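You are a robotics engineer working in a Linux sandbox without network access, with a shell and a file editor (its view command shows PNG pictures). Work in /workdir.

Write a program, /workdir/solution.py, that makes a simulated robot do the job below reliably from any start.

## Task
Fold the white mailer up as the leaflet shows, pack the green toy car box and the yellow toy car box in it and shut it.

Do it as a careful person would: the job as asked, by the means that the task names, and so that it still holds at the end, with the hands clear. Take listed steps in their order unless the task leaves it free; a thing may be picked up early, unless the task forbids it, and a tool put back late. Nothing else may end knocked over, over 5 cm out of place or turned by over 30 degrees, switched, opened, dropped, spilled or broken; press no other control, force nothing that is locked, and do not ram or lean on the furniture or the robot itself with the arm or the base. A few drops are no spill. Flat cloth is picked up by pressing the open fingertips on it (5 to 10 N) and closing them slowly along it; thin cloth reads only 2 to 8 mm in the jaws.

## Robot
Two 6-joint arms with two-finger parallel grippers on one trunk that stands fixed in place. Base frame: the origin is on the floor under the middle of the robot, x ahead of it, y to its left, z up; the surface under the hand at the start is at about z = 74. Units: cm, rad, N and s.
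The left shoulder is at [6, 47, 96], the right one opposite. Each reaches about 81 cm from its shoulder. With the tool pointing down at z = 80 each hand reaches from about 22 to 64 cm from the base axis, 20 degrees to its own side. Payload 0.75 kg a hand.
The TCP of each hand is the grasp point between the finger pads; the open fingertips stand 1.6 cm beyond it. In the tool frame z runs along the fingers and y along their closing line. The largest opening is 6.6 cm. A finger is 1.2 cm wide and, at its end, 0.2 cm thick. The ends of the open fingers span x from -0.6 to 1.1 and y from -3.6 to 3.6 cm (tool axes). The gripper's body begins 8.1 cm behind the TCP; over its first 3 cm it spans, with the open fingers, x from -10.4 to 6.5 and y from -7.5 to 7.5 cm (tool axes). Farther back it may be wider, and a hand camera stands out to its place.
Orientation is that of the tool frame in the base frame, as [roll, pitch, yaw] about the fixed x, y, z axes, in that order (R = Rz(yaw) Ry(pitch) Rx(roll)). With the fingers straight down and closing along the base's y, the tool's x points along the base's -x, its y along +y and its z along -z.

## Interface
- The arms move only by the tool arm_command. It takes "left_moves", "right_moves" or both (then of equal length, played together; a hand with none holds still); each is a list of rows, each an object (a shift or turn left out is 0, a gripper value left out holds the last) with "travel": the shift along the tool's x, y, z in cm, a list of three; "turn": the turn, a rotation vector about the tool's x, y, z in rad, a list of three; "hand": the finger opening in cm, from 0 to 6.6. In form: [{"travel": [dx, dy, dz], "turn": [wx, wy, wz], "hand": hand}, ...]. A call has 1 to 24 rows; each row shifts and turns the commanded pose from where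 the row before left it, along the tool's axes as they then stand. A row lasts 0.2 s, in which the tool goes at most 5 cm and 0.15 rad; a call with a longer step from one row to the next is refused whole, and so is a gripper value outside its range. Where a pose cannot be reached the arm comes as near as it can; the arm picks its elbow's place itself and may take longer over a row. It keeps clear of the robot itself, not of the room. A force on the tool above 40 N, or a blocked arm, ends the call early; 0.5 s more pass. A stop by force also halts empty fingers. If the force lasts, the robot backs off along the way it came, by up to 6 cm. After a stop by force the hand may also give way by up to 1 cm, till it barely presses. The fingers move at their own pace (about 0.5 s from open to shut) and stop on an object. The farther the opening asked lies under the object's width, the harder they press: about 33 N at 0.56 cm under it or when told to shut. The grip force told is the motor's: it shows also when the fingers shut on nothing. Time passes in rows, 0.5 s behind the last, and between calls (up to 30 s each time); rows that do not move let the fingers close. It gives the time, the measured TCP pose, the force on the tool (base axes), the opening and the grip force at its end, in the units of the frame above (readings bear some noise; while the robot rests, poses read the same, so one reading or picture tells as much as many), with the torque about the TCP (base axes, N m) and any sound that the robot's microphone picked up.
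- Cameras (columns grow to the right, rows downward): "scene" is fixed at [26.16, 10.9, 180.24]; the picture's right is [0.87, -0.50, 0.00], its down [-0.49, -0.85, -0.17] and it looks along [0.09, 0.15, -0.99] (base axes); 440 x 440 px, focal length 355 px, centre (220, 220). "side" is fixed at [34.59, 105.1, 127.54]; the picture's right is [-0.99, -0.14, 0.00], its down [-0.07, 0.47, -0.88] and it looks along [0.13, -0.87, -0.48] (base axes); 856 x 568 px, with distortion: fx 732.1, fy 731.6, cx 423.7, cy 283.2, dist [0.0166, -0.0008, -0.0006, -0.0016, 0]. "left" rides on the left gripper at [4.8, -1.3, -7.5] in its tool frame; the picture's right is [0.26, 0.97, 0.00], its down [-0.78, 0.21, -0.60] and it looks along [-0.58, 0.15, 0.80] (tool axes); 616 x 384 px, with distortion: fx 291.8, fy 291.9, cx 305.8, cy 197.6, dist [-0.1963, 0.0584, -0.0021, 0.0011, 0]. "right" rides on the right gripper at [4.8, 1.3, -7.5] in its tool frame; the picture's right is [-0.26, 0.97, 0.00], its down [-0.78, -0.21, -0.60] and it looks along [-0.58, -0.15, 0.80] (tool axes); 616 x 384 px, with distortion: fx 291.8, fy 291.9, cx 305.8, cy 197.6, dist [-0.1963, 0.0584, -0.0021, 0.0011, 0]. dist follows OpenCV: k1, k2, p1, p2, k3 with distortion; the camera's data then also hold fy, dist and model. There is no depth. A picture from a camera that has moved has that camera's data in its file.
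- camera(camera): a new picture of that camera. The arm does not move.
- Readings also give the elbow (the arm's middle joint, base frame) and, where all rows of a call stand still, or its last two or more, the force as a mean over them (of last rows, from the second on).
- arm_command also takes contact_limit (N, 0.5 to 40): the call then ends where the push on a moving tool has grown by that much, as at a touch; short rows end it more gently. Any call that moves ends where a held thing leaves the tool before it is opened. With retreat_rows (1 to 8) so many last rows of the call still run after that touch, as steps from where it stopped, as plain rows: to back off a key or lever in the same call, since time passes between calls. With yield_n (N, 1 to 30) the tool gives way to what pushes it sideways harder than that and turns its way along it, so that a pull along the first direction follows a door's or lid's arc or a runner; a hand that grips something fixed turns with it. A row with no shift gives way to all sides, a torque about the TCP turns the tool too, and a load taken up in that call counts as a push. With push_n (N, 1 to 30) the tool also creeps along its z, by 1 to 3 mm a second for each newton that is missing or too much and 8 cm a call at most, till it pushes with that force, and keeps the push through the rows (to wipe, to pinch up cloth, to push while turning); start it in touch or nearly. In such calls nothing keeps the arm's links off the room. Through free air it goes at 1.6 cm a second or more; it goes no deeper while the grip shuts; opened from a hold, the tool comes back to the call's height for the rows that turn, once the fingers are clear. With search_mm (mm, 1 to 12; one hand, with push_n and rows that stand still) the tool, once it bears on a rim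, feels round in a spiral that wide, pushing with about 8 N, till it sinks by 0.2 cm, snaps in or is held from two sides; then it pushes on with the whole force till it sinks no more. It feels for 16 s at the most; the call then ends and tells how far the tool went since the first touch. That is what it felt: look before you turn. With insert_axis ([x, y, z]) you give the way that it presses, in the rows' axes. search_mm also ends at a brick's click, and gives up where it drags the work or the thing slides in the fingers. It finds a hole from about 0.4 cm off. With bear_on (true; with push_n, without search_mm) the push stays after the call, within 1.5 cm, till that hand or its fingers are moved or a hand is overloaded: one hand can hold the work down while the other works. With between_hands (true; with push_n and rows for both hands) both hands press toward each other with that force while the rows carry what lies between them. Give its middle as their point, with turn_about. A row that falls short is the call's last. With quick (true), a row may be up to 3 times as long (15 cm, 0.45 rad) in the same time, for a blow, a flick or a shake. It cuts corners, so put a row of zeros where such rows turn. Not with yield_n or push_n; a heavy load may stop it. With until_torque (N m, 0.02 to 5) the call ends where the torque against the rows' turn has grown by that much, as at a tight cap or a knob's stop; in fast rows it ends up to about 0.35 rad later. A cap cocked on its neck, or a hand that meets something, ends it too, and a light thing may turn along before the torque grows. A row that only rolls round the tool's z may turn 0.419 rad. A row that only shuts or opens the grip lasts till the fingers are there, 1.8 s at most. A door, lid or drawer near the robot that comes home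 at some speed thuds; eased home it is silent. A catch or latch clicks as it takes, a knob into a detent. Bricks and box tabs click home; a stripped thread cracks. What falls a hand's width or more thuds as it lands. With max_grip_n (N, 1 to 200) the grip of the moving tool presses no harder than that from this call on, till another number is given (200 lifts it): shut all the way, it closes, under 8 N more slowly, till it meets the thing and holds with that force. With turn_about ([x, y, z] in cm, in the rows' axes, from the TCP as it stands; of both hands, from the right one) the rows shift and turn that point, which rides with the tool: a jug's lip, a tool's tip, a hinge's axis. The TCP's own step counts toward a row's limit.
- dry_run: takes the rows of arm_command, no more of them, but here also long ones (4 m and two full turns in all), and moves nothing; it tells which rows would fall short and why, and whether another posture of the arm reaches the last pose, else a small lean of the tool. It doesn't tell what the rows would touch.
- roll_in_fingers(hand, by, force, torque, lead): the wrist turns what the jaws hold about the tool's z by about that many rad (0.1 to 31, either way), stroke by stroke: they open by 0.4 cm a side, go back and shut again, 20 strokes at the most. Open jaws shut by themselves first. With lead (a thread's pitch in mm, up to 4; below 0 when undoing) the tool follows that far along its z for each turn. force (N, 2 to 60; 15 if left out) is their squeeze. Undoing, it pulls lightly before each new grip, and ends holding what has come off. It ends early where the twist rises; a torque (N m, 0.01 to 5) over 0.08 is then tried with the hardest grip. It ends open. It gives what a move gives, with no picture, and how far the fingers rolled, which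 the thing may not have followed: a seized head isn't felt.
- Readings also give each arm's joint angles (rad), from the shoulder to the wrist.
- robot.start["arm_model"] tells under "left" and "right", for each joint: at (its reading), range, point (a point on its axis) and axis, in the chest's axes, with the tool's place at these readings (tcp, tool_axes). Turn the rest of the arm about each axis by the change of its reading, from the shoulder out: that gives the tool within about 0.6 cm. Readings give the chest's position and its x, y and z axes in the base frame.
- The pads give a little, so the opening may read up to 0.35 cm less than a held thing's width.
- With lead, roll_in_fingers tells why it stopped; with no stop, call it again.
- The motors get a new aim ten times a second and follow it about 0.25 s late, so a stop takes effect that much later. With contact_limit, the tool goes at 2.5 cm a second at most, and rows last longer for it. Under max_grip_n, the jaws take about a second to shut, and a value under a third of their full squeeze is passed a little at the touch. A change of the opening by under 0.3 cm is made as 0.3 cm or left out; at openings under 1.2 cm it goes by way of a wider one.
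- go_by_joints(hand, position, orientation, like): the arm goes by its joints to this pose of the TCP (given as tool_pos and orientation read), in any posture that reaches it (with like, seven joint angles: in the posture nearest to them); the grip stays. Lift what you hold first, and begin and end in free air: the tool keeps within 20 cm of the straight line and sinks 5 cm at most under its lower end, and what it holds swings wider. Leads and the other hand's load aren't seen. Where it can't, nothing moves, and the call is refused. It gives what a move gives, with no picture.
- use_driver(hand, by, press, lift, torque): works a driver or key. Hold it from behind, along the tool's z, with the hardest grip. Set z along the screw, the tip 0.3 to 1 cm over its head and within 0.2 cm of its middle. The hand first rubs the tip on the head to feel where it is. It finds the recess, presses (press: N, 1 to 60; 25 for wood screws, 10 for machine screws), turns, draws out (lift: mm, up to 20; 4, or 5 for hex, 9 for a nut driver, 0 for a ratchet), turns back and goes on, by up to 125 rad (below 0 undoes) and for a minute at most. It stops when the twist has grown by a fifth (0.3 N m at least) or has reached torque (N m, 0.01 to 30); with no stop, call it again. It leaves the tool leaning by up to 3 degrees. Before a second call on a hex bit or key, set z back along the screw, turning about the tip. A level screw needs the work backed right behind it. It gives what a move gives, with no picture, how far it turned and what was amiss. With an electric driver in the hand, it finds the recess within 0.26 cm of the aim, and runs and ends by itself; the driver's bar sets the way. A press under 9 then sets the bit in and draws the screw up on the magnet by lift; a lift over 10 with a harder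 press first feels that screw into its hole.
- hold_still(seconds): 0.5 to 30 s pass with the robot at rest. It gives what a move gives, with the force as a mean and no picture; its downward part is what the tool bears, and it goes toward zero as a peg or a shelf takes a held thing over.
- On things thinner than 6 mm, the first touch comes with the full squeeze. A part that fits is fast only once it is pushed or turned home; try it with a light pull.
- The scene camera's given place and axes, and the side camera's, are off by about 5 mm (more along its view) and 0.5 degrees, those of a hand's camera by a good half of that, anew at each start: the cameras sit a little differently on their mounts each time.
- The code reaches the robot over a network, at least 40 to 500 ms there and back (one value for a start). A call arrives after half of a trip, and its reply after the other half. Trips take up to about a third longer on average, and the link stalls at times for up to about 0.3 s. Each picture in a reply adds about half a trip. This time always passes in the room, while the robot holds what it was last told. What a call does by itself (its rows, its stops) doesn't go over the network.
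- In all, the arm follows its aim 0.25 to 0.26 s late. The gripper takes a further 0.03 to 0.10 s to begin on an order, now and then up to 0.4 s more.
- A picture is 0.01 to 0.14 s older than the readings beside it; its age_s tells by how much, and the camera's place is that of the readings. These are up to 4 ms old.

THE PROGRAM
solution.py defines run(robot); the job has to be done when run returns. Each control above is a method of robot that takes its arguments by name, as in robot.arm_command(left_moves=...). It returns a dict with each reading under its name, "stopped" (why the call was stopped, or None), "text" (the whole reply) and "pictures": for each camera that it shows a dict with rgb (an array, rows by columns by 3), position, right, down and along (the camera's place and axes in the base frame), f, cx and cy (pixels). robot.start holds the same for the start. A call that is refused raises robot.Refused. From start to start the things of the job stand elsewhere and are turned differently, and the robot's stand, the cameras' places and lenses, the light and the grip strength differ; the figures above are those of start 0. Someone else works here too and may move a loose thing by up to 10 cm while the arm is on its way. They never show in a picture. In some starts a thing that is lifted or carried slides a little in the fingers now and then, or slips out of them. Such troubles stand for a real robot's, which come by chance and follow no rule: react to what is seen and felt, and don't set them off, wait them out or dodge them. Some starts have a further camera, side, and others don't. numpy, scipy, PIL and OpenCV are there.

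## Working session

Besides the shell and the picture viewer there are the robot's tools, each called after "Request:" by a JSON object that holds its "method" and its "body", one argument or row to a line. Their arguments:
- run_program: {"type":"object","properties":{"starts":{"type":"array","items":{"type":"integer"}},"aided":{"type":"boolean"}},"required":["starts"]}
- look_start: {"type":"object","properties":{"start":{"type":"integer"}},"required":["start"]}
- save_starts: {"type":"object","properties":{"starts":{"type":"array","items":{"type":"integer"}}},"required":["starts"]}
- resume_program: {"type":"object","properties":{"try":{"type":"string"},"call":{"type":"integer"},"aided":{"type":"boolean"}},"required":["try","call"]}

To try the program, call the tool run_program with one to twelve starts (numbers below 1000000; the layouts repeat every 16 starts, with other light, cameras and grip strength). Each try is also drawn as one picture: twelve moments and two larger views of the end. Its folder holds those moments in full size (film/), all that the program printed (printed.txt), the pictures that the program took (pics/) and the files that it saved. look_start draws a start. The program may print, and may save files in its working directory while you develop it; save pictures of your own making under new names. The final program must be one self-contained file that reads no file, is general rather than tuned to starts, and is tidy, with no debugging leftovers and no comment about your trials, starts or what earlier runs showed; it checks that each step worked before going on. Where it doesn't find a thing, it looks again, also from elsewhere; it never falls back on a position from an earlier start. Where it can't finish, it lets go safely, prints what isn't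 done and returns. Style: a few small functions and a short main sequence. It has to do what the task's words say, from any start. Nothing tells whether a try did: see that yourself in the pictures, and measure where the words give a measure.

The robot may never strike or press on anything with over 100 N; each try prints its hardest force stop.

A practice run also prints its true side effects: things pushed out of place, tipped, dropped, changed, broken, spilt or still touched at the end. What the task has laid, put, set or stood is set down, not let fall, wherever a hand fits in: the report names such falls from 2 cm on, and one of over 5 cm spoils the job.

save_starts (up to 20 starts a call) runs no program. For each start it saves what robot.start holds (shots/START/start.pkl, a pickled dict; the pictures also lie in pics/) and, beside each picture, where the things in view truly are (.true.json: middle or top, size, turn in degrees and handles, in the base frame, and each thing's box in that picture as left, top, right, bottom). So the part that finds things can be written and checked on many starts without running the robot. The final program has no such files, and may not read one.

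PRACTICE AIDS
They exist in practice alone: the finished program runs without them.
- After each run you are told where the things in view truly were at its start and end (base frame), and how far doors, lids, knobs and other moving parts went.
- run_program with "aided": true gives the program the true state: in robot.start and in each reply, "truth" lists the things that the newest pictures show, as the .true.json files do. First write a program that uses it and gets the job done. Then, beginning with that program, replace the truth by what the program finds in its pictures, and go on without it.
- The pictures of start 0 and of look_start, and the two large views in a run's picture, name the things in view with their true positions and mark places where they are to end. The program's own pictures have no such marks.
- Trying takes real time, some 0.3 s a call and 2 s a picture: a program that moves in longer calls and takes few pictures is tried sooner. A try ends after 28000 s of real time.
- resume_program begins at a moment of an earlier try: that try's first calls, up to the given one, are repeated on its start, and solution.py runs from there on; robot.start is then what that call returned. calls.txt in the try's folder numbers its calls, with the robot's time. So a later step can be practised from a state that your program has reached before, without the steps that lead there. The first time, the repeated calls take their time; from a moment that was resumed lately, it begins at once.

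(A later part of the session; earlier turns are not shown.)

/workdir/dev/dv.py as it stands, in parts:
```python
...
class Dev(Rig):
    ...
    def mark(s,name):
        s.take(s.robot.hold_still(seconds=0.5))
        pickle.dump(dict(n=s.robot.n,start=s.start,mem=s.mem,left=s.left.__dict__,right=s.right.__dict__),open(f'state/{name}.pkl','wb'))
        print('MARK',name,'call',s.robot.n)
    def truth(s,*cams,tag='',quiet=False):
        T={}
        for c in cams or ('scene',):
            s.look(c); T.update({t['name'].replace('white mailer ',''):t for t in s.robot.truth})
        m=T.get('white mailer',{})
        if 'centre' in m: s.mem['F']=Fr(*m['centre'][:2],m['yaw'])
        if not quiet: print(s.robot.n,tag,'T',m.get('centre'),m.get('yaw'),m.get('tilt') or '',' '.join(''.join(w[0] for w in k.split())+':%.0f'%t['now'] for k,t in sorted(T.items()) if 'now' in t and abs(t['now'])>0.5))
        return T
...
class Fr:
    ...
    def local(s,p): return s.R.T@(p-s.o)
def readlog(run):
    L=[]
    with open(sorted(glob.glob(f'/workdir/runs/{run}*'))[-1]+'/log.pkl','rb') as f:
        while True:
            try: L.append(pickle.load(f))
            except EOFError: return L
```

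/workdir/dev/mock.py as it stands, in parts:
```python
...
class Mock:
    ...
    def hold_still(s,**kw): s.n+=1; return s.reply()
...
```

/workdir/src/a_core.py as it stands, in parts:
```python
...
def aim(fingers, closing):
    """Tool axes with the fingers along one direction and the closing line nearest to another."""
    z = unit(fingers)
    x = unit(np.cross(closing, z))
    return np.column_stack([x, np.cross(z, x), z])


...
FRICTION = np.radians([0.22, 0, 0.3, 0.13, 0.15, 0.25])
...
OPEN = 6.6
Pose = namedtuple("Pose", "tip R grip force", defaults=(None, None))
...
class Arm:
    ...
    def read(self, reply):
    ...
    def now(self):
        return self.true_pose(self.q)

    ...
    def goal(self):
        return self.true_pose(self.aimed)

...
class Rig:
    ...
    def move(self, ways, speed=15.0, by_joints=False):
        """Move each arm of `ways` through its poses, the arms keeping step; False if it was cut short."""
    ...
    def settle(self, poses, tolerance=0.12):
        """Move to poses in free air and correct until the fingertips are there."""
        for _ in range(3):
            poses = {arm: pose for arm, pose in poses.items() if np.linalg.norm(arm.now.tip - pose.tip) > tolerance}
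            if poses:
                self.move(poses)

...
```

Request:
{"method": "run_program", "body": {
  "starts": [14],
  "aided": true
}}

```text
start 14: the program ran to its end; ended at 65 s after 57 calls; force stops 1, the hardest at 40 N; side effects: none; picture: runs/011_start14/film.png
truly, at the start (base frame, cm): white mailer middle [32.3, 14.4, 74.1], turned -96.0 degrees; green toy car box middle [49.6, 42.4, 74.9], turned -28.0 degrees; white mailer inside top [32.7, 14.4, 74.3], turned -96.0 degrees; yellow toy car box middle [38.9, -11.4, 74.9], turned 20.0 degrees; white mailer right inner wall middle [30.2, -4.1, 74.1], turned to 0.0 degrees (shut 90.0, open 0.0); white mailer right wall top middle [30.6, -0.8, 74.1], turned to 0.0 degrees (shut 90.0, open 0.0); white mailer right back ear middle [39.3, 2.7, 74.1], turned to 0.0 degrees (shut 90.0, open 0.0); white mailer right outer wall middle [31.0, 2.6, 74.1], turned to -0.0 degrees (shut 90.0, open 0.0); white mailer right lid wing middle [47.8, 2.7, 74.1], turned to 0.0 degrees (shut 90.0, open 0.0); white mailer right front ear middle [22.8, 4.6, 74.1], turned to -0.0 degrees (shut 90.0, open 0.0); white mailer back wall middle [40.7, 13.5, 74.1], turned to -0.0 degrees (shut 90.0, open 0.0); white mailer lid middle [48.9, 12.6, 74.1], turned to -0.0 degrees (shut 90.0, open 0.0); white mailer front wall middle [23.9, 15.4, 74.1], turned to 0.0 degrees (shut 90.0, open 0.0); white mailer left inner wall middle [34.4, 32.9, 74.1], turned to 0.0 degrees (shut 90.0, open 0.0); white mailer left wall top middle [34.0, 29.6, 74.1], turned to 0.0 degrees (shut 90.0, open 0.0); white mailer left back ear middle [41.8, 24.3, 74.1], turned to 0.0 degrees (shut 90.0, open 0.0)
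truly, at the end (base frame, cm): white mailer middle [32.9, 15.6, 74.2], turned -96.0 degrees; green toy car box middle [49.6, 42.4, 74.9], turned -28.0 degrees; white mailer inside top [33.2, 15.6, 74.3], turned -96.0 degrees; yellow toy car box middle [38.9, -11.4, 74.9], turned 20.0 degrees; white mailer right inner wall middle [30.9, -2.9, 74.3], turned to 1.0 degrees (shut 90.0, open 0.0); white mailer front wall middle [24.5, 16.5, 74.2], turned to 0.0 degrees (shut 90.0, open 0.0); white mailer back wall middle [41.3, 14.7, 74.2], turned to -0.0 degrees (shut 90.0, open 0.0); white mailer right wall top middle [31.2, 0.4, 74.2], turned to 0.9 degrees (shut 90.0, open 0.0); white mailer right outer wall middle [31.6, 3.8, 74.2], turned to -0.0 degrees (shut 90.0, open 0.0); white mailer right front ear middle [23.4, 5.7, 74.2], turned to 0.0 degrees (shut 90.0, open 0.0); white mailer right back ear middle [40.0, 3.9, 74.2], turned to 0.0 degrees (shut 90.0, open 0.0); white mailer left outer wall middle [34.1, 27.5, 74.2], turned to 0.0 degrees (shut 90.0, open 0.0); white mailer left front ear middle [25.7, 27.3, 74.2], turned to 0.0 degrees (shut 90.0, open 0.0); white mailer left back ear middle [42.3, 25.6, 74.2], turned to 0.0 degrees (shut 90.0, open 0.0); white mailer lid middle [49.5, 13.9, 74.2], turned to 0.0 degrees (shut 90.0, open 0.0); white mailer left wall top middle [34.5, 30.8, 74.2], turned to -0.0 degrees (shut 90.0, open 0.0)
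truly, parts that move: white mailer right inner wall turns from 90 (shut) to 0 (open) degrees: 0 at the start, 0 to 3 on the way, 1 at the end; white mailer right wall top turns from 90 (shut) to 0 (open) degrees: 0 at the start, 0 to 3.4 on the way, 0.9 at the end; white mailer right back ear turns from 90 (shut) to 0 (open) degrees: 0 at the start, 0 to 0 on the way, 0 at the end; white mailer right outer wall turns from 90 (shut) to 0 (open) degrees: -0 at the start, -0 to 4.7 on the way, -0 at the end; white mailer right lid wing turns from 90 (shut) to 0 (open) degrees: 0 at the start, 0 to 0 on the way, 0 at the end; white mailer right front ear turns from 90 (shut) to 0 (open) degrees: -0 at the start, -0 to -0 on the way, 0 at the end; white mailer back wall turns from 90 (shut) to 0 (open) degrees: -0 at the start, -0 to -0 on the way, -0 at the end; white mailer lid turns from 90 (shut) to 0 (open) degrees: -0 at the start, -0 to -0 on the way, 0 at the end
5  l tip [2.02 0.01 3.02] F [ 0.  -1.2  2.1] w 0.0
6  l tip [ 2.11 -0.09  0.99] F [ 0.4 -2.4  2.2] w 0.0
7 hold l tip [ 1.87 -0.31  0.29] F [-5.   5.3 19.4] w 0.0
MARK held call 8
75 1.0 2 touch [22.24  0.13 -0.09] [ 0.7 -1.9 12.2] push [21.62  0.37 -0.14] [ -7.3 -19.3  14. ] hold [ 1.86 -0.28  0.29]
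  lifted [21.57  0.38  0.52]
17  T [32.3, 14.4, 74.1] -96.0  riw:1 row:2 rwt:1
19  T [32.3, 14.4, 74.1] -96.0  riw:1 rwt:1
75 1.0 8 touch [22.15 -0.2  -0.08] [-1.1 -1.9 12.1] push [21.57  0.07 -0.13] [ -7.5 -17.8  13.9] hold [ 1.86 -0.26  0.29]
  lifted [21.5   0.06  0.68]
26  T [32.3, 14.4, 74.1] -96.0  riw:3 row:2 rwt:3
28  T [32.3, 14.4, 74.1] -96.0  riw:1 rwt:1
75 2.0 8 touch [22.04 -0.04 -0.04] [-1.1 -1.2 14.1] push [21.52  0.22 -0.25] [-11.5 -27.3  22.3] hold [ 1.86 -0.21  0.28]
  lifted [21.08  0.5   0.26]
37  T [32.6, 14.8, 74.1] -96.0  riw:1 row:2 rwt:1
39  T [32.6, 14.8, 74.1] -96.0  riw:1 rwt:1
55 1.0 8 touch [22.02 -0.02  0.03] [-2.8 -2.9  7.9] push [21.41  0.32 -0.01] [ -7.1 -15.3  14.2] hold [ 1.65 -0.01  0.28]
  lifted [20.95 -0.02  0.99]
46  T [32.6, 14.8, 74.1] -96.0  riw:2 row:4 rwt:3
48  T [32.6, 14.8, 74.1] -96.0  riw:1 rwt:1
52 >> ['stopped in row 7 (right hand): the force on the tool passed its limit at 40 N (the readings are from after the']
55 2.0 8 touch [21.85  0.05  0.05] [-3.4 -5.7 11.1] push [20.84  0.54 -0.  ] [ 1.3 -0.4  0.3] hold [ 1.58 -0.    0.33]
  lifted [20.2  0.8  0.9]
55  T [32.8, 15.5, 74.1] -96.0  riw:3 row:5 rwt:3
57  T [32.9, 15.6, 74.2] -96.0  riw:1 rwt:1
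```

```bash
cd /workdir && python3 dev/mont.py last right 3 150 60 470 330 1.5 0:6
```

```text
/workdir/runs/011_start14 6 (810, 1440, 3)
```

View /workdir/view/a.png

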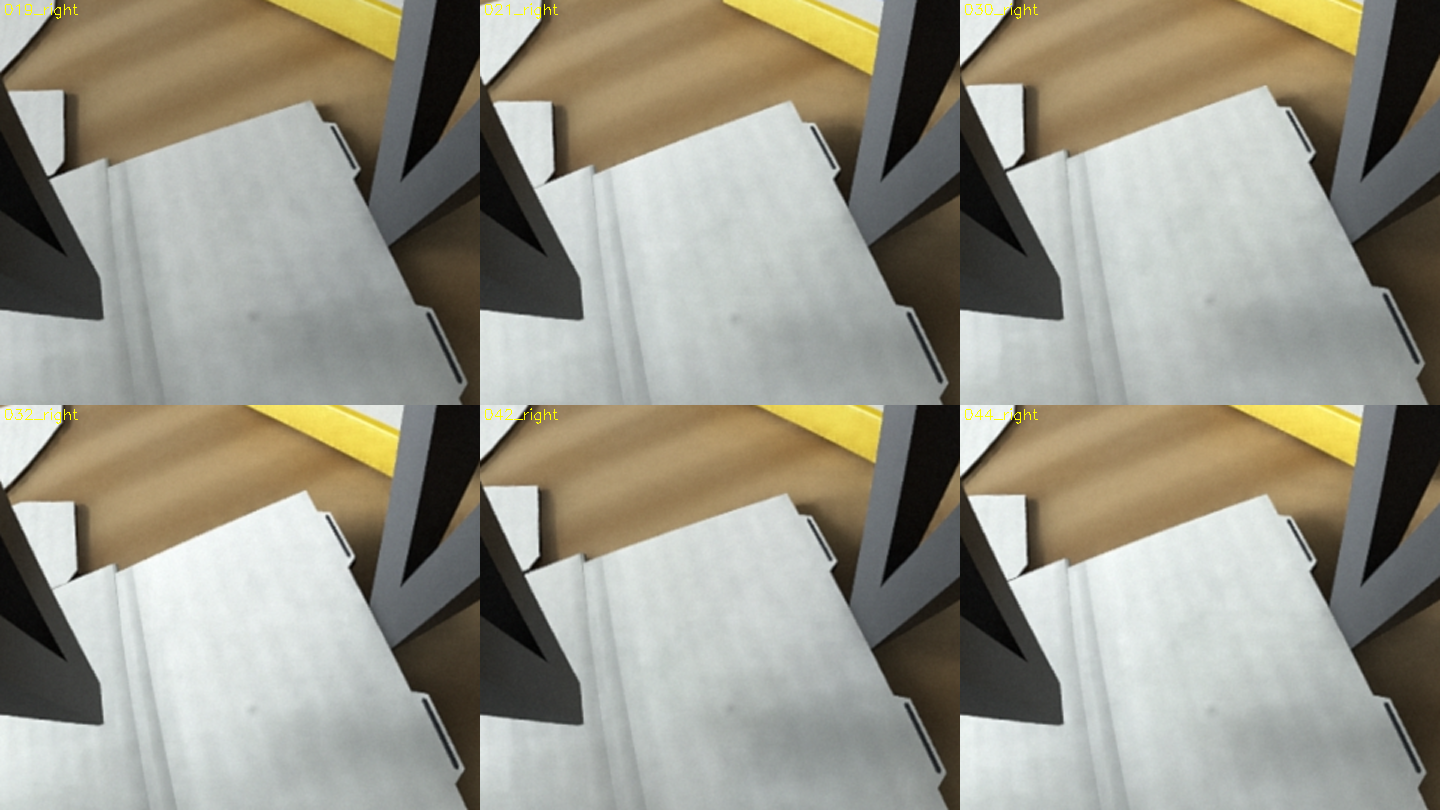

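```bash
cd /workdir
cat > solution.py <<'E'
import sys; sys.path.insert(0,'/workdir/dev')
from dv import *
def run(robot):
    b=Dev(robot,('011','held')); L,R=b.arms
    F=b.mem['F']; u,v=F.R[:,0],F.R[:,1]; RL=L.goal.R; RR=R.goal.R
    b.move({L:[Pose(F(2,0,2),RL),Pose(F(-5,0,2),RL),Pose(F(-5,0,.8),RL)]}); b.move({L:Pose(F(-5,0,.28),RL,0,-12*Z)},speed=3)
    def at(uu,w,el=55,f=None,g=OPEN):
        z=-Z*np.sin(np.radians(el))-u*np.cos(np.radians(el)); Rr=aim(z,RR[:,1]); low=Rr[:,1]*(-np.sign(Rr[:,1]@(Z-u)))*g/2
        return Pose(F(uu,0,w)-low,Rr,g,f)
    def tip(): return F.local(R.now.tip+R.now.R[:,1]*(-np.sign(R.now.R[:,1]@(Z-u)))*R.width/2)
    b.move({R:[at(21.8,3),at(21.7,.8)]}); b.settle({R:at(21.7,.8)})
    b.move({R:at(21.7,0.1,55,-2*Z)},speed=2); print(tip(),R.force)
    b.move({R:at(21.2,0.1,55,-5*u)},speed=2); print(tip(),R.force)
    b.move({R:[at(21.1,1.5,55,-5*u),at(20.5,2.5,55,-2*u)]},speed=5); print(tip(),R.force); b.truth('right')
    for uu,w,el in ((18,2.5,55),(15,3,55),(12.5,4,65),(15.5,3,55),(12.5,4,65),(10.8,4.8,85),(15,3,65)):
        b.move({R:at(uu,w,el)},speed=8); print(tip(),R.force,end=' '); b.truth('scene','side')
    b.move({R:[at(18,2,55),at(22,2,55),at(24,4,55)]}); b.truth('side')
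    b.mark('side1')
E
python3 dev/mock.py | grep -i mock
```

```text
mock done 40 calls 49 rows
```

Request:
{"method": "resume_program", "body": {
  "try": "011_start14",
  "call": 8,
  "aided": true
}}

```text
start 14: the program ran to its end; ended at 46 s after 34 calls; force stops 0; side effects: swap mailer is still touched; picture: runs/012_start14/film.png
truly, at the start (base frame, cm): white mailer middle [32.3, 14.4, 74.1], turned -96.0 degrees; green toy car box middle [49.6, 42.4, 74.9], turned -28.0 degrees; white mailer inside top [32.7, 14.4, 74.3], turned -96.0 degrees; yellow toy car box middle [38.9, -11.4, 74.9], turned 20.0 degrees; white mailer right inner wall middle [30.2, -4.1, 74.1], turned to 0.0 degrees (shut 90.0, open 0.0); white mailer right wall top middle [30.6, -0.8, 74.1], turned to 0.0 degrees (shut 90.0, open 0.0); white mailer right back ear middle [39.3, 2.7, 74.1], turned to 0.0 degrees (shut 90.0, open 0.0); white mailer right outer wall middle [31.0, 2.6, 74.1], turned to -0.0 degrees (shut 90.0, open 0.0); white mailer right lid wing middle [47.8, 2.7, 74.1], turned to 0.0 degrees (shut 90.0, open 0.0); white mailer right front ear middle [22.8, 4.6, 74.1], turned to -0.0 degrees (shut 90.0, open 0.0); white mailer back wall middle [40.7, 13.5, 74.1], turned to -0.0 degrees (shut 90.0, open 0.0); white mailer lid middle [48.9, 12.6, 74.1], turned to -0.0 degrees (shut 90.0, open 0.0); white mailer front wall middle [23.9, 15.4, 74.1], turned to 0.0 degrees (shut 90.0, open 0.0); white mailer left inner wall middle [34.4, 32.9, 74.1], turned to 0.0 degrees (shut 90.0, open 0.0); white mailer left wall top middle [34.0, 29.6, 74.1], turned to 0.0 degrees (shut 90.0, open 0.0); white mailer left back ear middle [41.8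, 24.3, 74.1], turned to 0.0 degrees (shut 90.0, open 0.0)
truly, at the end (base frame, cm): white mailer middle [32.3, 14.5, 74.1], turned -96.0 degrees; green toy car box middle [49.6, 42.4, 74.9], turned -28.0 degrees; white mailer inside top [32.7, 14.4, 74.3], turned -96.0 degrees; yellow toy car box middle [38.9, -11.4, 74.9], turned 20.0 degrees; white mailer left outer wall middle [33.6, 26.3, 74.1], turned to 0.0 degrees (shut 90.0, open 0.0); white mailer right inner wall middle [30.2, -4.0, 74.3], turned to 0.5 degrees (shut 90.0, open 0.0); white mailer left wall top middle [34.0, 29.7, 74.1], turned to -0.0 degrees (shut 90.0, open 0.0); white mailer left back ear middle [41.8, 24.3, 74.2], turned to 0.0 degrees (shut 90.0, open 0.0); white mailer right wall top middle [30.5, -0.7, 74.2], turned to 0.4 degrees (shut 90.0, open 0.0); white mailer left front ear middle [25.2, 26.2, 74.2], turned to 0.0 degrees (shut 90.0, open 0.0); white mailer back wall middle [40.7, 13.5, 74.1], turned to 0.0 degrees (shut 90.0, open 0.0); white mailer front wall middle [23.9, 15.4, 74.2], turned to 0.0 degrees (shut 90.0, open 0.0); white mailer right outer wall middle [30.9, 2.7, 74.2], turned to 0.4 degrees (shut 90.0, open 0.0); white mailer left inner wall middle [34.4, 33.0, 74.1], turned to -0.0 degrees (shut 90.0, open 0.0); white mailer right back ear middle [39.3, 2.7, 74.2], turned to 0.0 degrees (shut 90.0, open 0.0); white mailer right front ear middle [22.8, 4.6, 74.2], turned to 0.0 degrees (shut 90.0, open 0.0)
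truly, parts that move: white mailer right inner wall turns from 90 (shut) to 0 (open) degrees: 0 at the start, 0 to 0.5 on the way, 0.5 at the end; white mailer right wall top turns from 90 (shut) to 0 (open) degrees: 0 at the start, 0 to 0.4 on the way, 0.4 at the end; white mailer right back ear turns from 90 (shut) to 0 (open) degrees: 0 at the start, 0 to 0 on the way, 0 at the end; white mailer right outer wall turns from 90 (shut) to 0 (open) degrees: -0 at the start, -0 to 0.4 on the way, 0.4 at the end; white mailer right lid wing turns from 90 (shut) to 0 (open) degrees: 0 at the start, 0 to 0 on the way, 0 at the end; white mailer right front ear turns from 90 (shut) to 0 (open) degrees: -0 at the start, -0 to -0 on the way, 0 at the end; white mailer back wall turns from 90 (shut) to 0 (open) degrees: -0 at the start, -0 to -0 on the way, 0 at the end; white mailer lid turns from 90 (shut) to 0 (open) degrees: -0 at the start, -0 to -0 on the way, -0 at the end
[21.72 -0.01  0.16] [-4.6 -8.2  9.6]
[21.27 -0.    0.18] [-2.5 -8.6  4.4]
[20.2  -0.22  2.67] [ 0.1  0.2 -3.1]
18  T [32.3, 14.5, 74.1] -96.0  
[18.07  0.07  2.52] [-2.9 -4.8  1.7] 21  T [32.3, 14.5, 74.1] -96.0  
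[14.98 -0.01  3.03] [-2.9 -5.9  2.2] 24  T [32.3, 14.5, 74.1] -96.0  
[12.45 -0.23  3.98] [-3.3 -5.4  0.8] 27  T [32.3, 14.5, 74.1] -96.0  
[15.59  0.12  2.88] [ 3.7  6.2 -3. ] 30  T [32.3, 14.5, 74.1] -96.0  
[12.37 -0.08  4.2 ] [-2.2 -5.7  1.4] 33  T [32.3, 14.5, 74.1] -96.0  
[10.78 -0.06  4.7 ] [ -4.3 -10.7   1.6] 36  T [32.3, 14.5, 74.1] -96.0  
[15.07  0.13  2.91] [ 4.   7.7 -2.6] 39  T [32.3, 14.5, 74.1] -96.0  
41  T [32.3, 14.5, 74.1] -96.0  
MARK side1 call 42
```

```bash
cd /workdir && cat > solution.py <<'E'
import sys; sys.path.insert(0,'/workdir/dev')
from dv import *
def run(robot):
    b=Dev(robot,('011','held')); L,R=b.arms
    F=b.mem['F']; u,v=F.R[:,0],F.R[:,1]; RL=L.goal.R; RR=R.goal.R
    b.move({L:[Pose(F(2,0,2),RL),Pose(F(-5,0,2),RL),Pose(F(-5,0,.8),RL)]}); b.move({L:Pose(F(-5,0,.28),RL,0,-12*Z)},speed=3)
    def at(uu,w,el=75,f=None,g=OPEN):
        z=-Z*np.sin(np.radians(el))-u*np.cos(np.radians(el)); Rr=aim(z,RR[:,1]); low=Rr[:,1]*(-np.sign(Rr[:,1]@(Z-u)))*g/2
        return Pose(F(uu,0,w)-low,Rr,g,f)
    def tip(): return F.local(R.now.tip+R.now.R[:,1]*(-np.sign(R.now.R[:,1]@(Z-u)))*R.width/2)
    b.move({R:[at(21.8,3),at(21.7,.8)]}); b.settle({R:at(21.7,.8)})
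    b.move({R:at(21.7,0.0,75,-3*Z)},speed=2); print(tip(),R.force)
    b.move({R:at(21.2,-0.05,75,-10*u)},speed=2); print(tip(),R.force)
    b.move({R:at(21.1,1.5,75,-10*u)},speed=5); print(tip(),R.force); b.truth('right')
    b.move({R:at(20.0,2.5,70,-4*u)},speed=5); print(tip(),R.force); b.truth('right')
    for uu,w,el in ((18,2.5,55),(15,3,55),(12.5,4,65),(15.5,3,55),(12.5,4,65),(10.8,4.8,85),(15,3,65)):
        b.move({R:at(uu,w,el)},speed=8); print(tip(),R.force,end=' '); b.truth('scene','side')
    b.move({R:[at(18,2,55),at(22,2,55),at(24,4,55)]}); b.truth('side')
    b.mark('side1')
E
python3 dev/mock.py | grep -i mock
```

```text
mock done 42 calls 47 rows
```

Request:
{"method": "resume_program", "body": {
  "try": "011_start14",
  "call": 8,
  "aided": true
}}

```text
start 14: the program ran to its end; ended at 46 s after 35 calls; force stops 0; side effects: swap mailer is still touched; picture: runs/013_start14/film.png
truly, at the start (base frame, cm): white mailer middle [32.3, 14.4, 74.1], turned -96.0 degrees; green toy car box middle [49.6, 42.4, 74.9], turned -28.0 degrees; white mailer inside top [32.7, 14.4, 74.3], turned -96.0 degrees; yellow toy car box middle [38.9, -11.4, 74.9], turned 20.0 degrees; white mailer right inner wall middle [30.2, -4.1, 74.1], turned to 0.0 degrees (shut 90.0, open 0.0); white mailer right wall top middle [30.6, -0.8, 74.1], turned to 0.0 degrees (shut 90.0, open 0.0); white mailer right back ear middle [39.3, 2.7, 74.1], turned to 0.0 degrees (shut 90.0, open 0.0); white mailer right outer wall middle [31.0, 2.6, 74.1], turned to -0.0 degrees (shut 90.0, open 0.0); white mailer right lid wing middle [47.8, 2.7, 74.1], turned to 0.0 degrees (shut 90.0, open 0.0); white mailer right front ear middle [22.8,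 4.6, 74.1], turned to -0.0 degrees (shut 90.0, open 0.0); white mailer back wall middle [40.7, 13.5, 74.1], turned to -0.0 degrees (shut 90.0, open 0.0); white mailer lid middle [48.9, 12.6, 74.1], turned to -0.0 degrees (shut 90.0, open 0.0); white mailer front wall middle [23.9, 15.4, 74.1], turned to 0.0 degrees (shut 90.0, open 0.0); white mailer left inner wall middle [34.4, 32.9, 74.1], turned to 0.0 degrees (shut 90.0, open 0.0); white mailer left wall top middle [34.0, 29.6, 74.1], turned to 0.0 degrees (shut 90.0, open 0.0); white mailer left back ear middle [41.8, 24.3, 74.1], turned to 0.0 degrees (shut 90.0, open 0.0)
truly, at the end (base frame, cm): white mailer middle [33.1, 16.1, 74.1], turned -93.0 degrees; green toy car box middle [49.6, 42.4, 74.9], turned -28.0 degrees; white mailer inside top [33.5, 16.1, 74.3], turned -93.0 degrees; yellow toy car box middle [38.9, -11.4, 74.9], turned 20.0 degrees; white mailer left outer wall middle [33.8, 28.0, 74.2], turned to 0.0 degrees (shut 90.0, open 0.0); white mailer right inner wall middle [32.0, -2.5, 74.2], turned to -0.2 degrees (shut 90.0, open 0.0); white mailer back wall middle [41.5, 15.6, 74.2], turned to 0.0 degrees (shut 90.0, open 0.0); white mailer front wall middle [24.7, 16.6, 74.2], turned to 0.0 degrees (shut 90.0, open 0.0); white mailer left back ear middle [42.0, 26.5, 74.2], turned to 0.0 degrees (shut 90.0, open 0.0); white mailer left front ear middle [25.5, 27.5, 74.2], turned to 0.0 degrees (shut 90.0, open 0.0); white mailer left wall top middle [34.0, 31.4, 74.2], turned to -0.0 degrees (shut 90.0, open 0.0); white mailer right wall top middle [32.2, 0.8, 74.2], turned to 0.1 degrees (shut 90.0, open 0.0); white mailer left inner wall middle [34.2, 34.7, 74.2], turned to -0.0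 degrees (shut 90.0, open 0.0); white mailer right outer wall middle [32.4, 4.2, 74.2], turned to 0.1 degrees (shut 90.0, open 0.0); white mailer right front ear middle [24.1, 5.8, 74.2], turned to 0.1 degrees (shut 90.0, open 0.0); white mailer lid middle [49.8, 15.1, 74.2], turned to -0.0 degrees (shut 90.0, open 0.0)
truly, parts that move: white mailer right inner wall turns from 90 (shut) to 0 (open) degrees: 0 at the start, -0.2 to 10.1 on the way, -0.2 at the end; white mailer right wall top turns from 90 (shut) to 0 (open) degrees: 0 at the start, 0 to 9.2 on the way, 0.1 at the end; white mailer right back ear turns from 90 (shut) to 0 (open) degrees: 0 at the start, 0 to 0.1 on the way, 0.1 at the end; white mailer right outer wall turns from 90 (shut) to 0 (open) degrees: -0 at the start, -0 to 0.1 on the way, 0.1 at the end; white mailer right lid wing turns from 90 (shut) to 0 (open) degrees: 0 at the start, 0 to 0 on the way, 0 at the end; white mailer right front ear turns from 90 (shut) to 0 (open) degrees: -0 at the start, -0 to 0.1 on the way, 0.1 at the end; white mailer back wall turns from 90 (shut) to 0 (open) degrees: -0 at the start, -0 to -0 on the way, 0 at the end; white mailer lid turns from 90 (shut) to 0 (open) degrees: -0 at the start, -0 to -0 on the way, -0 at the end
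[21.6   0.09  0.03] [-1.4 -2.8  3.3]
[21.24  0.16  0.05] [ -6.8 -18.3   4.1]
[21.06  0.17  1.41] [ -2.4 -12.1  -2.2]
17  T [32.3, 14.6, 74.1] -96.0  riw:7 rwt:6
[20.86  0.18  2.1 ] [ 1.  -4.8 -0.6]
19  T [32.3, 14.6, 74.1] -96.0  riw:10 rwt:9
[19.9   1.3   1.49] [  2.8 -11.    0.7] 22  T [32.8, 15.7, 74.1] -95.0  riw:7 rwt:5
[13.75  0.06  4.13] [-2.7 -5.1  2.5] 25  T [33.1, 16.1, 74.1] -93.0  
[12.46 -0.03  4.09] [-3.4 -6.5  2.3] 28  T [33.1, 16.1, 74.1] -93.0  
[15.59 -0.01  2.91] [ 4.1  5.9 -3.4] 31  T [33.1, 16.1, 74.1] -93.0  
[12.36 -0.18  4.05] [-3.6 -6.   1.4] 34  T [33.1, 16.1, 74.1] -93.0  
[10.82  0.09  4.89] [ -4.5 -10.1   1.4] 37  T [33.1, 16.1, 74.1] -93.0  
[15.07  0.07  2.83] [ 4.3  7.  -3.5] 40  T [33.1, 16.1, 74.1] -93.0  
42  T [33.1, 16.1, 74.1] -93.0  
MARK side1 call 43
```

```bash
cd /workdir && cat > solution.py <<'E'
import sys; sys.path.insert(0,'/workdir/dev')
from dv import *
def run(robot):
    b=Dev(robot,('011','held')); L,R=b.arms
    F=b.mem['F']; u,v=F.R[:,0],F.R[:,1]; RL=L.goal.R; RR=R.goal.R
    b.move({L:[Pose(F(2,0,2),RL),Pose(F(-5,0,2),RL),Pose(F(-5,0,.8),RL)]}); b.move({L:Pose(F(-5,0,.28),RL,0,-15*Z)},speed=3)
    def at(uu,w,el=75,f=None,g=OPEN):
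        z=-Z*np.sin(np.radians(el))-u*np.cos(np.radians(el)); Rr=aim(z,RR[:,1]); low=Rr[:,1]*(-np.sign(Rr[:,1]@(Z-u)))*g/2
        return Pose(F(uu,0,w)-low,Rr,g,f)
    def arc(a,r=5.95,f=0,el=75):
        c,s=np.cos(np.radians(a)),np.sin(np.radians(a)); return at(15.28+r*c,.14+r*s-.1*c,el,-f*(c*u+s*Z) if f else None)
    def tip(): return F.local(R.now.tip+R.now.R[:,1]*(-np.sign(R.now.R[:,1]@(Z-u)))*R.width/2)
    b.move({R:[at(21.8,3),at(21.7,.8)]}); b.settle({R:at(21.7,.8)})
    b.move({R:at(21.7,0.0,75,-3*Z)},speed=2)
    b.move({R:at(21.2,-0.05,75,-9*u)},speed=2)
    b.move({R:[arc(a,f=9) for a in(10,20,30)]},speed=5); print(tip(),R.force,end=' '); b.truth('right')
    b.move({R:[arc(a,f=8) for a in(40,50,60)]},speed=5); print(tip(),R.force,end=' '); b.truth('right')
    b.move({R:[arc(60,7.5),arc(30,9)]},speed=5); print(tip(),R.force,end=' '); b.truth('right'); b.truth('right')
    b.move({R:[at(23,.6)]})
    b.mark('side1')
E
python3 dev/mock.py | grep -i mock
```

```text
mock done 23 calls 38 rows
```

Request:
{"method": "resume_program", "body": {
  "try": "011_start14",
  "call": 8,
  "aided": true
}}

```text
start 14: the program ran to its end; ended at 34 s after 14 calls; force stops 0; side effects: swap mailer is still touched; picture: runs/014_start14/film.png
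truly, at the start (base frame, cm): white mailer middle [32.3, 14.4, 74.1], turned -96.0 degrees; green toy car box middle [49.6, 42.4, 74.9], turned -28.0 degrees; white mailer inside top [32.7, 14.4, 74.3], turned -96.0 degrees; yellow toy car box middle [38.9, -11.4, 74.9], turned 20.0 degrees; white mailer right inner wall middle [30.2, -4.1, 74.1], turned to 0.0 degrees (shut 90.0, open 0.0); white mailer right wall top middle [30.6, -0.8, 74.1], turned to 0.0 degrees (shut 90.0, open 0.0); white mailer right back ear middle [39.3, 2.7, 74.1], turned to 0.0 degrees (shut 90.0, open 0.0); white mailer right outer wall middle [31.0, 2.6, 74.1], turned to -0.0 degrees (shut 90.0, open 0.0); white mailer right lid wing middle [47.8, 2.7, 74.1], turned to 0.0 degrees (shut 90.0, open 0.0); white mailer right front ear middle [22.8, 4.6, 74.1], turned to -0.0 degrees (shut 90.0, open 0.0); white mailer back wall middle [40.7, 13.5, 74.1], turned to -0.0 degrees (shut 90.0, open 0.0); white mailer lid middle [48.9, 12.6, 74.1], turned to -0.0 degrees (shut 90.0, open 0.0); white mailer front wall middle [23.9, 15.4, 74.1], turned to 0.0 degrees (shut 90.0, open 0.0); white mailer left inner wall middle [34.4, 32.9, 74.1], turned to 0.0 degrees (shut 90.0, open 0.0); white mailer left wall top middle [34.0, 29.6, 74.1], turned to 0.0 degrees (shut 90.0, open 0.0); white mailer left back ear middle [41.8, 24.3, 74.1], turned to 0.0 degrees (shut 90.0, open 0.0)
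truly, at the end (base frame, cm): white mailer middle [32.3, 14.5, 74.1], turned -96.0 degrees; green toy car box middle [49.6, 42.4, 74.9], turned -28.0 degrees; white mailer inside top [32.7, 14.4, 74.3], turned -96.0 degrees; yellow toy car box middle [38.9, -11.4, 74.9], turned 20.0 degrees; white mailer right inner wall middle [30.2, -3.7, 75.5], turned to 26.7 degrees (shut 90.0, open 0.0); white mailer right wall top middle [30.6, -0.7, 74.2], turned to 0.2 degrees (shut 90.0, open 0.0); white mailer left outer wall middle [33.6, 26.3, 74.2], turned to 0.0 degrees (shut 90.0, open 0.0); white mailer right outer wall middle [30.9, 2.7, 74.1], turned to -0.0 degrees (shut 90.0, open 0.0); white mailer left wall top middle [34.0, 29.7, 74.2], turned to -0.0 degrees (shut 90.0, open 0.0); white mailer left back ear middle [41.8, 24.4, 74.2], turned to 0.0 degrees (shut 90.0, open 0.0); white mailer left front ear middle [25.2, 26.2, 74.2], turned to 0.0 degrees (shut 90.0, open 0.0); white mailer back wall middle [40.7, 13.5, 74.1], turned to 0.0 degrees (shut 90.0, open 0.0); white mailer front wall middle [23.9, 15.4, 74.2], turned to 0.0 degrees (shut 90.0, open 0.0); white mailer right back ear middle [39.3, 2.8, 74.2], turned to 0.0 degrees (shut 90.0, open 0.0); white mailer left inner wall middle [34.4, 33.0, 74.2], turned to -0.0 degrees (shut 90.0, open 0.0); white mailer right front ear middle [22.8, 4.6, 74.2], turned to 0.0 degrees (shut 90.0, open 0.0)
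truly, parts that move: white mailer right inner wall turns from 90 (shut) to 0 (open) degrees: 0 at the start, 0 to 59.3 on the way, 26.7 at the end; white mailer right wall top turns from 90 (shut) to 0 (open) degrees: 0 at the start, 0 to 10.6 on the way, 0.2 at the end; white mailer right back ear turns from 90 (shut) to 0 (open) degrees: 0 at the start, 0 to 0 on the way, 0 at the end; white mailer right outer wall turns from 90 (shut) to 0 (open) degrees: -0 at the start, -0.1 to -0 on the way, -0 at the end; white mailer right lid wing turns from 90 (shut) to 0 (open) degrees: 0 at the start, 0 to 0 on the way, 0 at the end; white mailer right front ear turns from 90 (shut) to 0 (open) degrees: -0 at the start, -0 to -0 on the way, 0 at the end; white mailer back wall turns from 90 (shut) to 0 (open) degrees: -0 at the start, -0 to -0 on the way, 0 at the end; white mailer lid turns from 90 (shut) to 0 (open) degrees: -0 at the start, -0 to -0 on the way, -0 at the end
[20.91  0.05  2.38] [ -3.1 -11.7  -1.8] 15  T [32.3, 14.5, 74.1] -96.0  riw:12 rwt:11
[18.32  0.04  5.26] [ -5.3 -13.8  11.8] 17  T [32.3, 14.5, 74.1] -96.0  riw:59 rwt:3
[23.    0.    4.45] [ 3.2  6.1 -2.6] 19  T [32.3, 14.5, 74.1] -96.0  riw:27
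20  T [32.3, 14.5, 74.1] -96.0  riw:27
MARK side1 call 22
```

```bash
cd /workdir
cat > solution.py <<'E'
import sys; sys.path.insert(0,'/workdir/dev')
from dv import *
def run(robot):
    b=Dev(robot,('014','side1')); L,R=b.arms
    F=b.mem['F']; u,v=F.R[:,0],F.R[:,1]; RL=L.goal.R; RR=aim(-Z,R.goal.R[:,1])
    def at(uu,w,el=75,f=None,g=OPEN,vv=7.6):
        z=-Z*np.sin(np.radians(el))-u*np.cos(np.radians(el)); Rr=aim(z,RR[:,1]); low=Rr[:,1]*(-np.sign(Rr[:,1]@(Z-u)))*g/2
        return Pose(F(uu,vv,w)-low,Rr,g,f)
    b.move({R:[at(24,6,vv=0),at(20,8)]})
    b.move({L:[Pose(F(-5,0,2),RL),Pose(F(-7,7.6,2),RL),Pose(F(-7,7.6,.8),RL)]}); b.move({L:Pose(F(-7,7.6,.28),RL,0,-15*Z)},speed=3)
    def arc(a,r=4.8,f=0,el=75,g=OPEN):
        c,s=np.cos(np.radians(a)),np.sin(np.radians(a)); return at(8.49+r*c,.14+r*s-.1*c,el,-f*(c*u+s*Z) if f else None,g)
    def tip(): return F.local(R.now.tip+R.now.R[:,1]*(-np.sign(R.now.R[:,1]@(Z-u)))*R.width/2)
    b.move({R:[at(13.9,3),at(13.8,.8)]}); b.settle({R:at(13.8,.8)})
    b.move({R:at(13.8,0.0,75,-3*Z)},speed=2)
    b.move({R:at(13.3,-0.05,75,-9*u)},speed=2)
    b.move({R:[arc(a,f=9) for a in(10,20,30,40,50)]},speed=5); print(tip(),R.force,end=' '); b.truth('right')
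    b.move({R:[arc(50,6.5),arc(25,8)]},speed=5); b.truth('right',tag='rel')
    b.move({R:[at(16,.6,55,g=0),at(12.5,.8,55,g=0)]})
    for a,t in ((70,0),(90,0),(90,10),(110,0),(130,0),(150,0),(165,0)):
        b.move({R:[arc(x,3.8,el=min(85,x),g=0) for x in range(max(a-60,40),a+1,10)]},speed=6)
        if t: b.robot.hold_still(seconds=t)
        b.truth('right',tag='at %d'%a)
        b.move({R:[arc(x,3.8,el=min(85,x),g=0) for x in range(a,max(a-75,30),-10)]},speed=6); b.truth('right',tag='rel')
    b.robot.hold_still(seconds=20); b.truth('right',tag='later')
E
python3 dev/mock.py | grep -i mock
```

```text
Traceback (most recent call last):
  File "/workdir/dev/mock.py", line 79, in <module>
    ns={}; exec(src,ns); ns['run'](M); print('mock done',M.n,'calls',M.rows,'rows')
                         ~~~~~~~~~^^^
  File "<string>", line 21, in run
  File "/workdir/src/a_core.py", line 194, in move
    tracks[arm] += self.leg(arm, tracks[arm][-1], a, b, count, by_joints)
                   ~~~~~~~~^^^^^^^^^^^^^^^^^^^^^^^^^^^^^^^^^^^^^^^^^^^^^^
  File "/workdir/src/a_core.py", line 215, in leg
    raise Failure(f"the {arm.name} arm cannot reach {b.tip.round()} {q.round(2)}")
dv.Failure: the right arm cannot reach [39.  5. 78.] [0.99 1.2  0.44 0.07 1.39 1.15]
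```

```bash
cd /workdir && cat > solution.py <<'E'
import sys; sys.path.insert(0,'/workdir/dev')
from dv import *
def run(robot):
    b=Dev(robot,('014','side1')); L,R=b.arms
    F=b.mem['F']; u,v=F.R[:,0],F.R[:,1]; RL=L.goal.R; RR=R.goal.R
    def at(uu,w,el=75,f=None,g=OPEN,vv=7.6):
        z=-Z*np.sin(np.radians(el))+u*np.cos(np.radians(el)); Rr=aim(z,u); low=Rr[:,1]*(-np.sign(Rr[:,1]@(Z+u)))*g/2
        return Pose(F(-uu,vv,w)-low,Rr,g,f)
    b.move({R:[Pose(F(22,0,8),RR,0)],L:[Pose(F(-5,0,8),RL)]})
    b.move({L:at(13.9,6)},by_joints=True)
    RH=aim(-Z-.7*u,v); RH=RH if RH[:,0]@u<0 else aim(-Z-.7*u,-v)
    b.move({R:[Pose(F(6,7.6,8),RH,0)]},by_joints=True)
    b.move({R:[Pose(F(6,7.6,.8),RH)]}); b.move({R:Pose(F(6,7.6,.5),RH,0,-15*Z)},speed=3)
    def arc(a,r=4.8,f=0,el=75,g=OPEN):
        c,s=np.cos(np.radians(a)),np.sin(np.radians(a)); return at(8.49+r*c,.14+r*s-.1*c,el,-f*(-c*u+s*Z) if f else None,g)
    b.move({L:[at(13.9,3),at(13.8,.8)]}); b.settle({L:at(13.8,.8)})
    b.move({L:at(13.8,0.0,75,-3*Z)},speed=2)
    b.move({L:at(13.3,-0.05,75,9*u)},speed=2)
    b.move({L:[arc(a,f=9) for a in(10,20,30,40,50)]},speed=5); b.truth('left')
    b.move({L:[arc(50,6.5),arc(25,8)]},speed=5); b.truth('left',tag='rel')
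    b.move({L:[at(16,.6,70,g=0),at(12.5,.8,70,g=0)]})
    for a,t in ((70,0),(90,0),(90,10),(110,0),(130,0),(150,0),(165,0)):
        b.move({L:[arc(x,3.8,el=min(85,max(x,70)),g=0) for x in range(max(a-60,40),a+1,10)]},speed=6)
        if t: b.robot.hold_still(seconds=t)
        b.truth('left',tag='at %d'%a)
        b.move({L:[arc(x,3.8,el=min(85,max(x,70)),g=0) for x in range(a,max(a-75,20),-10)]},speed=6); b.truth('left',tag='rel')
    b.robot.hold_still(seconds=20); b.truth('left',tag='later')
E
python3 dev/mock.py 2>&1| grep -i 'mock\|fail'
```

```text
  File "/workdir/dev/mock.py", line 79, in <module>
    ns={}; exec(src,ns); ns['run'](M); print('mock done',M.n,'calls',M.rows,'rows')
    raise Failure(f"the {arm.name} arm cannot reach {b.tip.round()} {q.round(2)}")
dv.Failure: the left arm cannot reach [41. 24. 81.] [0.52 0.38 1.91 0.26 0.77 3.08]
```

```bash
cd /workdir && sed -i 's/Rr=aim(z,u); low/Rr=aim(z,-u); low/' solution.py && python3 dev/mock.py 2>&1| grep -i 'mock\|fail'
```

```text
mock done 66 calls 181 rows
```

Request:
{"method": "resume_program", "body": {
  "try": "014_start14",
  "call": 22,
  "aided": true
}}

```text
start 14: the program ran to its end; ended at 127 s after 46 calls; force stops 0; side effects: sunflower wheel leaflet was pushed out of place; swap mailer right inner is still touched; picture: runs/015_start14/film.png
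truly, at the start (base frame, cm): white mailer middle [32.3, 14.4, 74.1], turned -96.0 degrees; green toy car box middle [49.6, 42.4, 74.9], turned -28.0 degrees; white mailer inside top [32.7, 14.4, 74.3], turned -96.0 degrees; yellow toy car box middle [38.9, -11.4, 74.9], turned 20.0 degrees; white mailer right inner wall middle [30.2, -4.1, 74.1], turned to 0.0 degrees (shut 90.0, open 0.0); white mailer right wall top middle [30.6, -0.8, 74.1], turned to 0.0 degrees (shut 90.0, open 0.0); white mailer right back ear middle [39.3, 2.7, 74.1], turned to 0.0 degrees (shut 90.0, open 0.0); white mailer right outer wall middle [31.0, 2.6, 74.1], turned to -0.0 degrees (shut 90.0, open 0.0); white mailer right lid wing middle [47.8, 2.7, 74.1], turned to 0.0 degrees (shut 90.0, open 0.0); white mailer right front ear middle [22.8, 4.6, 74.1], turned to -0.0 degrees (shut 90.0, open 0.0); white mailer back wall middle [40.7, 13.5, 74.1], turned to -0.0 degrees (shut 90.0, open 0.0); white mailer lid middle [48.9, 12.6, 74.1], turned to -0.0 degrees (shut 90.0, open 0.0); white mailer front wall middle [23.9, 15.4, 74.1], turned to 0.0 degrees (shut 90.0, open 0.0); white mailer left inner wall middle [34.4, 32.9, 74.1], turned to 0.0 degrees (shut 90.0, open 0.0); white mailer left wall top middle [34.0, 29.6, 74.1], turned to 0.0 degrees (shut 90.0, open 0.0); white mailer left back ear middle [41.8, 24.3, 74.1], turned to 0.0 degrees (shut 90.0, open 0.0)
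truly, at the end (base frame, cm): white mailer middle [55.4, 10.6, 74.2], turned -178.0 degrees; green toy car box middle [49.6, 42.4, 74.9], turned -28.0 degrees; white mailer inside top [55.4, 10.2, 74.4], turned -178.0 degrees; yellow toy car box middle [38.9, -11.4, 74.9], turned 20.0 degrees; white mailer right inner wall middle [39.5, 10.1, 77.1], turned to 85.1 degrees (shut 90.0, open 0.0); white mailer right wall top middle [40.1, 10.1, 74.1], turned to -0.8 degrees (shut 90.0, open 0.0); white mailer right outer wall middle [43.5, 10.2, 74.2], turned to 0.1 degrees (shut 90.0, open 0.0); white mailer right front ear middle [44.2, 18.6, 74.2], turned to 1.2 degrees (shut 90.0, open 0.0); white mailer right back ear middle [44.8, 2.0, 74.4], turned to 0.2 degrees (shut 90.0, open 0.0); white mailer front wall middle [55.1, 19.0, 74.2], turned to 0.4 degrees (shut 90.0, open 0.0); white mailer right lid wing middle [46.0, -6.4, 75.2], turned to 0.2 degrees (shut 90.0, open 0.0); white mailer back wall middle [55.6, 2.1, 74.5], turned to 5.0 degrees (shut 90.0, open 0.0); white mailer lid middle [55.9, -6.1, 75.2], turned to -0.0 degrees (shut 90.0, open 0.0); white mailer left front ear middle [66.0, 19.2, 74.3], turned to 0.0 degrees (shut 90.0, open 0.0); white mailer left back ear middle [66.5, 2.6, 74.5], turned to 0.5 degrees (shut 90.0, open 0.0); white mailer tuck flap middle [56.1, -14.0, 76.0], turned to 1.3 degrees (shut 90.0, open 0.0)
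truly, parts that move: white mailer right inner wall turns from 90 (shut) to 0 (open) degrees: 0 at the start, 0 to 94.5 on the way, 85.1 at the end; white mailer right wall top turns from 90 (shut) to 0 (open) degrees: 0 at the start, -4.6 to 11.9 on the way, -0.8 at the end; white mailer right back ear turns from 90 (shut) to 0 (open) degrees: 0 at the start, 0 to 0.2 on the way, 0.2 at the end; white mailer right outer wall turns from 90 (shut) to 0 (open) degrees: -0 at the start, -3.6 to 8.9 on the way, 0.1 at the end; white mailer right lid wing turns from 90 (shut) to 0 (open) degrees: 0 at the start, 0 to 0.2 on the way, 0.2 at the end; white mailer right front ear turns from 90 (shut) to 0 (open) degrees: -0 at the start, -0.9 to 1.2 on the way, 1.2 at the end; white mailer back wall turns from 90 (shut) to 0 (open) degrees: -0 at the start, -0 to 20.3 on the way, 5 at the end; white mailer lid turns from 90 (shut) to 0 (open) degrees: -0 at the start, -0 to 9 on the way, -0 at the end
34  T [55.4, 10.7, 74.2] -178.0  bw:5 rfe:1 riw:85 tf:1
36 rel T [55.4, 10.7, 74.2] -178.0  bw:5 rfe:1 riw:85 tf:1
39 at 70 T [55.4, 10.7, 74.2] -178.0  bw:5 rfe:1 riw:85 tf:1
41 rel T [55.4, 10.7, 74.2] -178.0  bw:5 rfe:1 riw:85 tf:1
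43 at 90 T [55.4, 10.7, 74.2] -178.0  bw:5 rfe:1 riw:85 tf:1
45 rel T [55.4, 10.7, 74.2] -178.0  bw:5 rfe:1 riw:85 rwt:-1 tf:1
48 at 90 T [55.4, 10.6, 74.2] -178.0  bw:5 rfe:1 riw:85 rwt:-1 tf:1
50 rel T [55.4, 10.6, 74.2] -178.0  bw:5 rfe:1 riw:85 rwt:-1 tf:1
52 at 110 T [55.4, 10.6, 74.2] -178.0  bw:5 rfe:1 riw:85 rwt:-1 tf:1
54 rel T [55.4, 10.6, 74.2] -178.0  bw:5 rfe:1 riw:85 rwt:-1 tf:1
56 at 130 T [55.4, 10.6, 74.2] -178.0  bw:5 low:1 rfe:1 riw:85 rwt:-1
58 rel T [55.4, 10.6, 74.2] -178.0  bw:5 rfe:1 riw:85 rwt:-1 tf:1
60 at 150 T [55.4, 10.6, 74.2] -178.0  bw:5 low:1 rfe:1 riw:85 rwt:-1
62 rel T [55.4, 10.6, 74.2] -178.0  bw:5 rfe:1 riw:85 rwt:-1 tf:1
64 at 165 T [55.4, 10.6, 74.2] -178.0  bw:5 low:1 rfe:1 riw:85 rwt:-1
66 rel T [55.4, 10.6, 74.2] -178.0  bw:5 rfe:1 riw:85 rwt:-1 tf:1
68 later T [55.4, 10.6, 74.2] -178.0  bw:5 rfe:1 riw:85 rwt:-1 tf:1
```

```bash
cd /workdir && python3 - <<'E'
s=open('solution.py').read()
s=s.replace("""    b.move({R:[Pose(F(22,0,8),RR,0)],L:[Pose(F(-5,0,8),RL)]})
    b.move({L:at(13.9,6)},by_joints=True)
""","""    b.move({R:[Pose(F(26,0,4),RR),Pose(F(26,0,15),RR)]}); b.move({L:[Pose(F(-5,0,15),RL)]})
    b.move({L:at(13.9,14)},by_joints=True)
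""").replace("b.move({R:[Pose(F(6,7.6,8),RH,0)]},by_joints=True)","b.move({R:[Pose(F(6,7.6,15),RH,0)]},by_joints=True); b.truth()")
s=s.replace("speed=5); b.truth('left')","speed=5); assert b.truth('left')['left back ear']['now']>20")
open('solution.py','w').write(s)
E
python3 - <<'E'
import sys; sys.path.insert(0,'/workdir/dev')
from dv import *
F=Fr(32.3,14.4,-96.4)
for e in readlog('015')[:8]:
    r=e['r']; print(e['n'],e['kind'],[len(v) for v in e['kw'].values()],F.local(np.array(r['left_tool_pos'])),F.local(np.array(r['right_tool_pos'])),r['right_width'])
E
```

```text
23 arm_command [3, 3] [-5.01 -0.21  9.22] [22.12  0.19  9.47] 0.18
24 arm_command [18] [-10.81   7.42   8.21] [22.17  0.18  9.5 ] 0.18
25 arm_command [22] [-11.     7.7    8.28] [ 6.15  7.95 10.37] 0.29
26 arm_command [3] [-11.     7.7    8.28] [4.38 8.31 7.07] 0.29
27 arm_command [10] [-11.     7.7    8.28] [4.84 8.01 5.93] 0.31
28 arm_command [3] [-10.84   7.42   2.83] [4.84 8.01 5.93] 0.31
29 arm_command [1] [-10.53   7.27   2.88] [4.85 8.01 5.93] 0.31
30 arm_command [1] [-10.53   7.31   2.88] [4.85 8.01 5.93] 0.31
```

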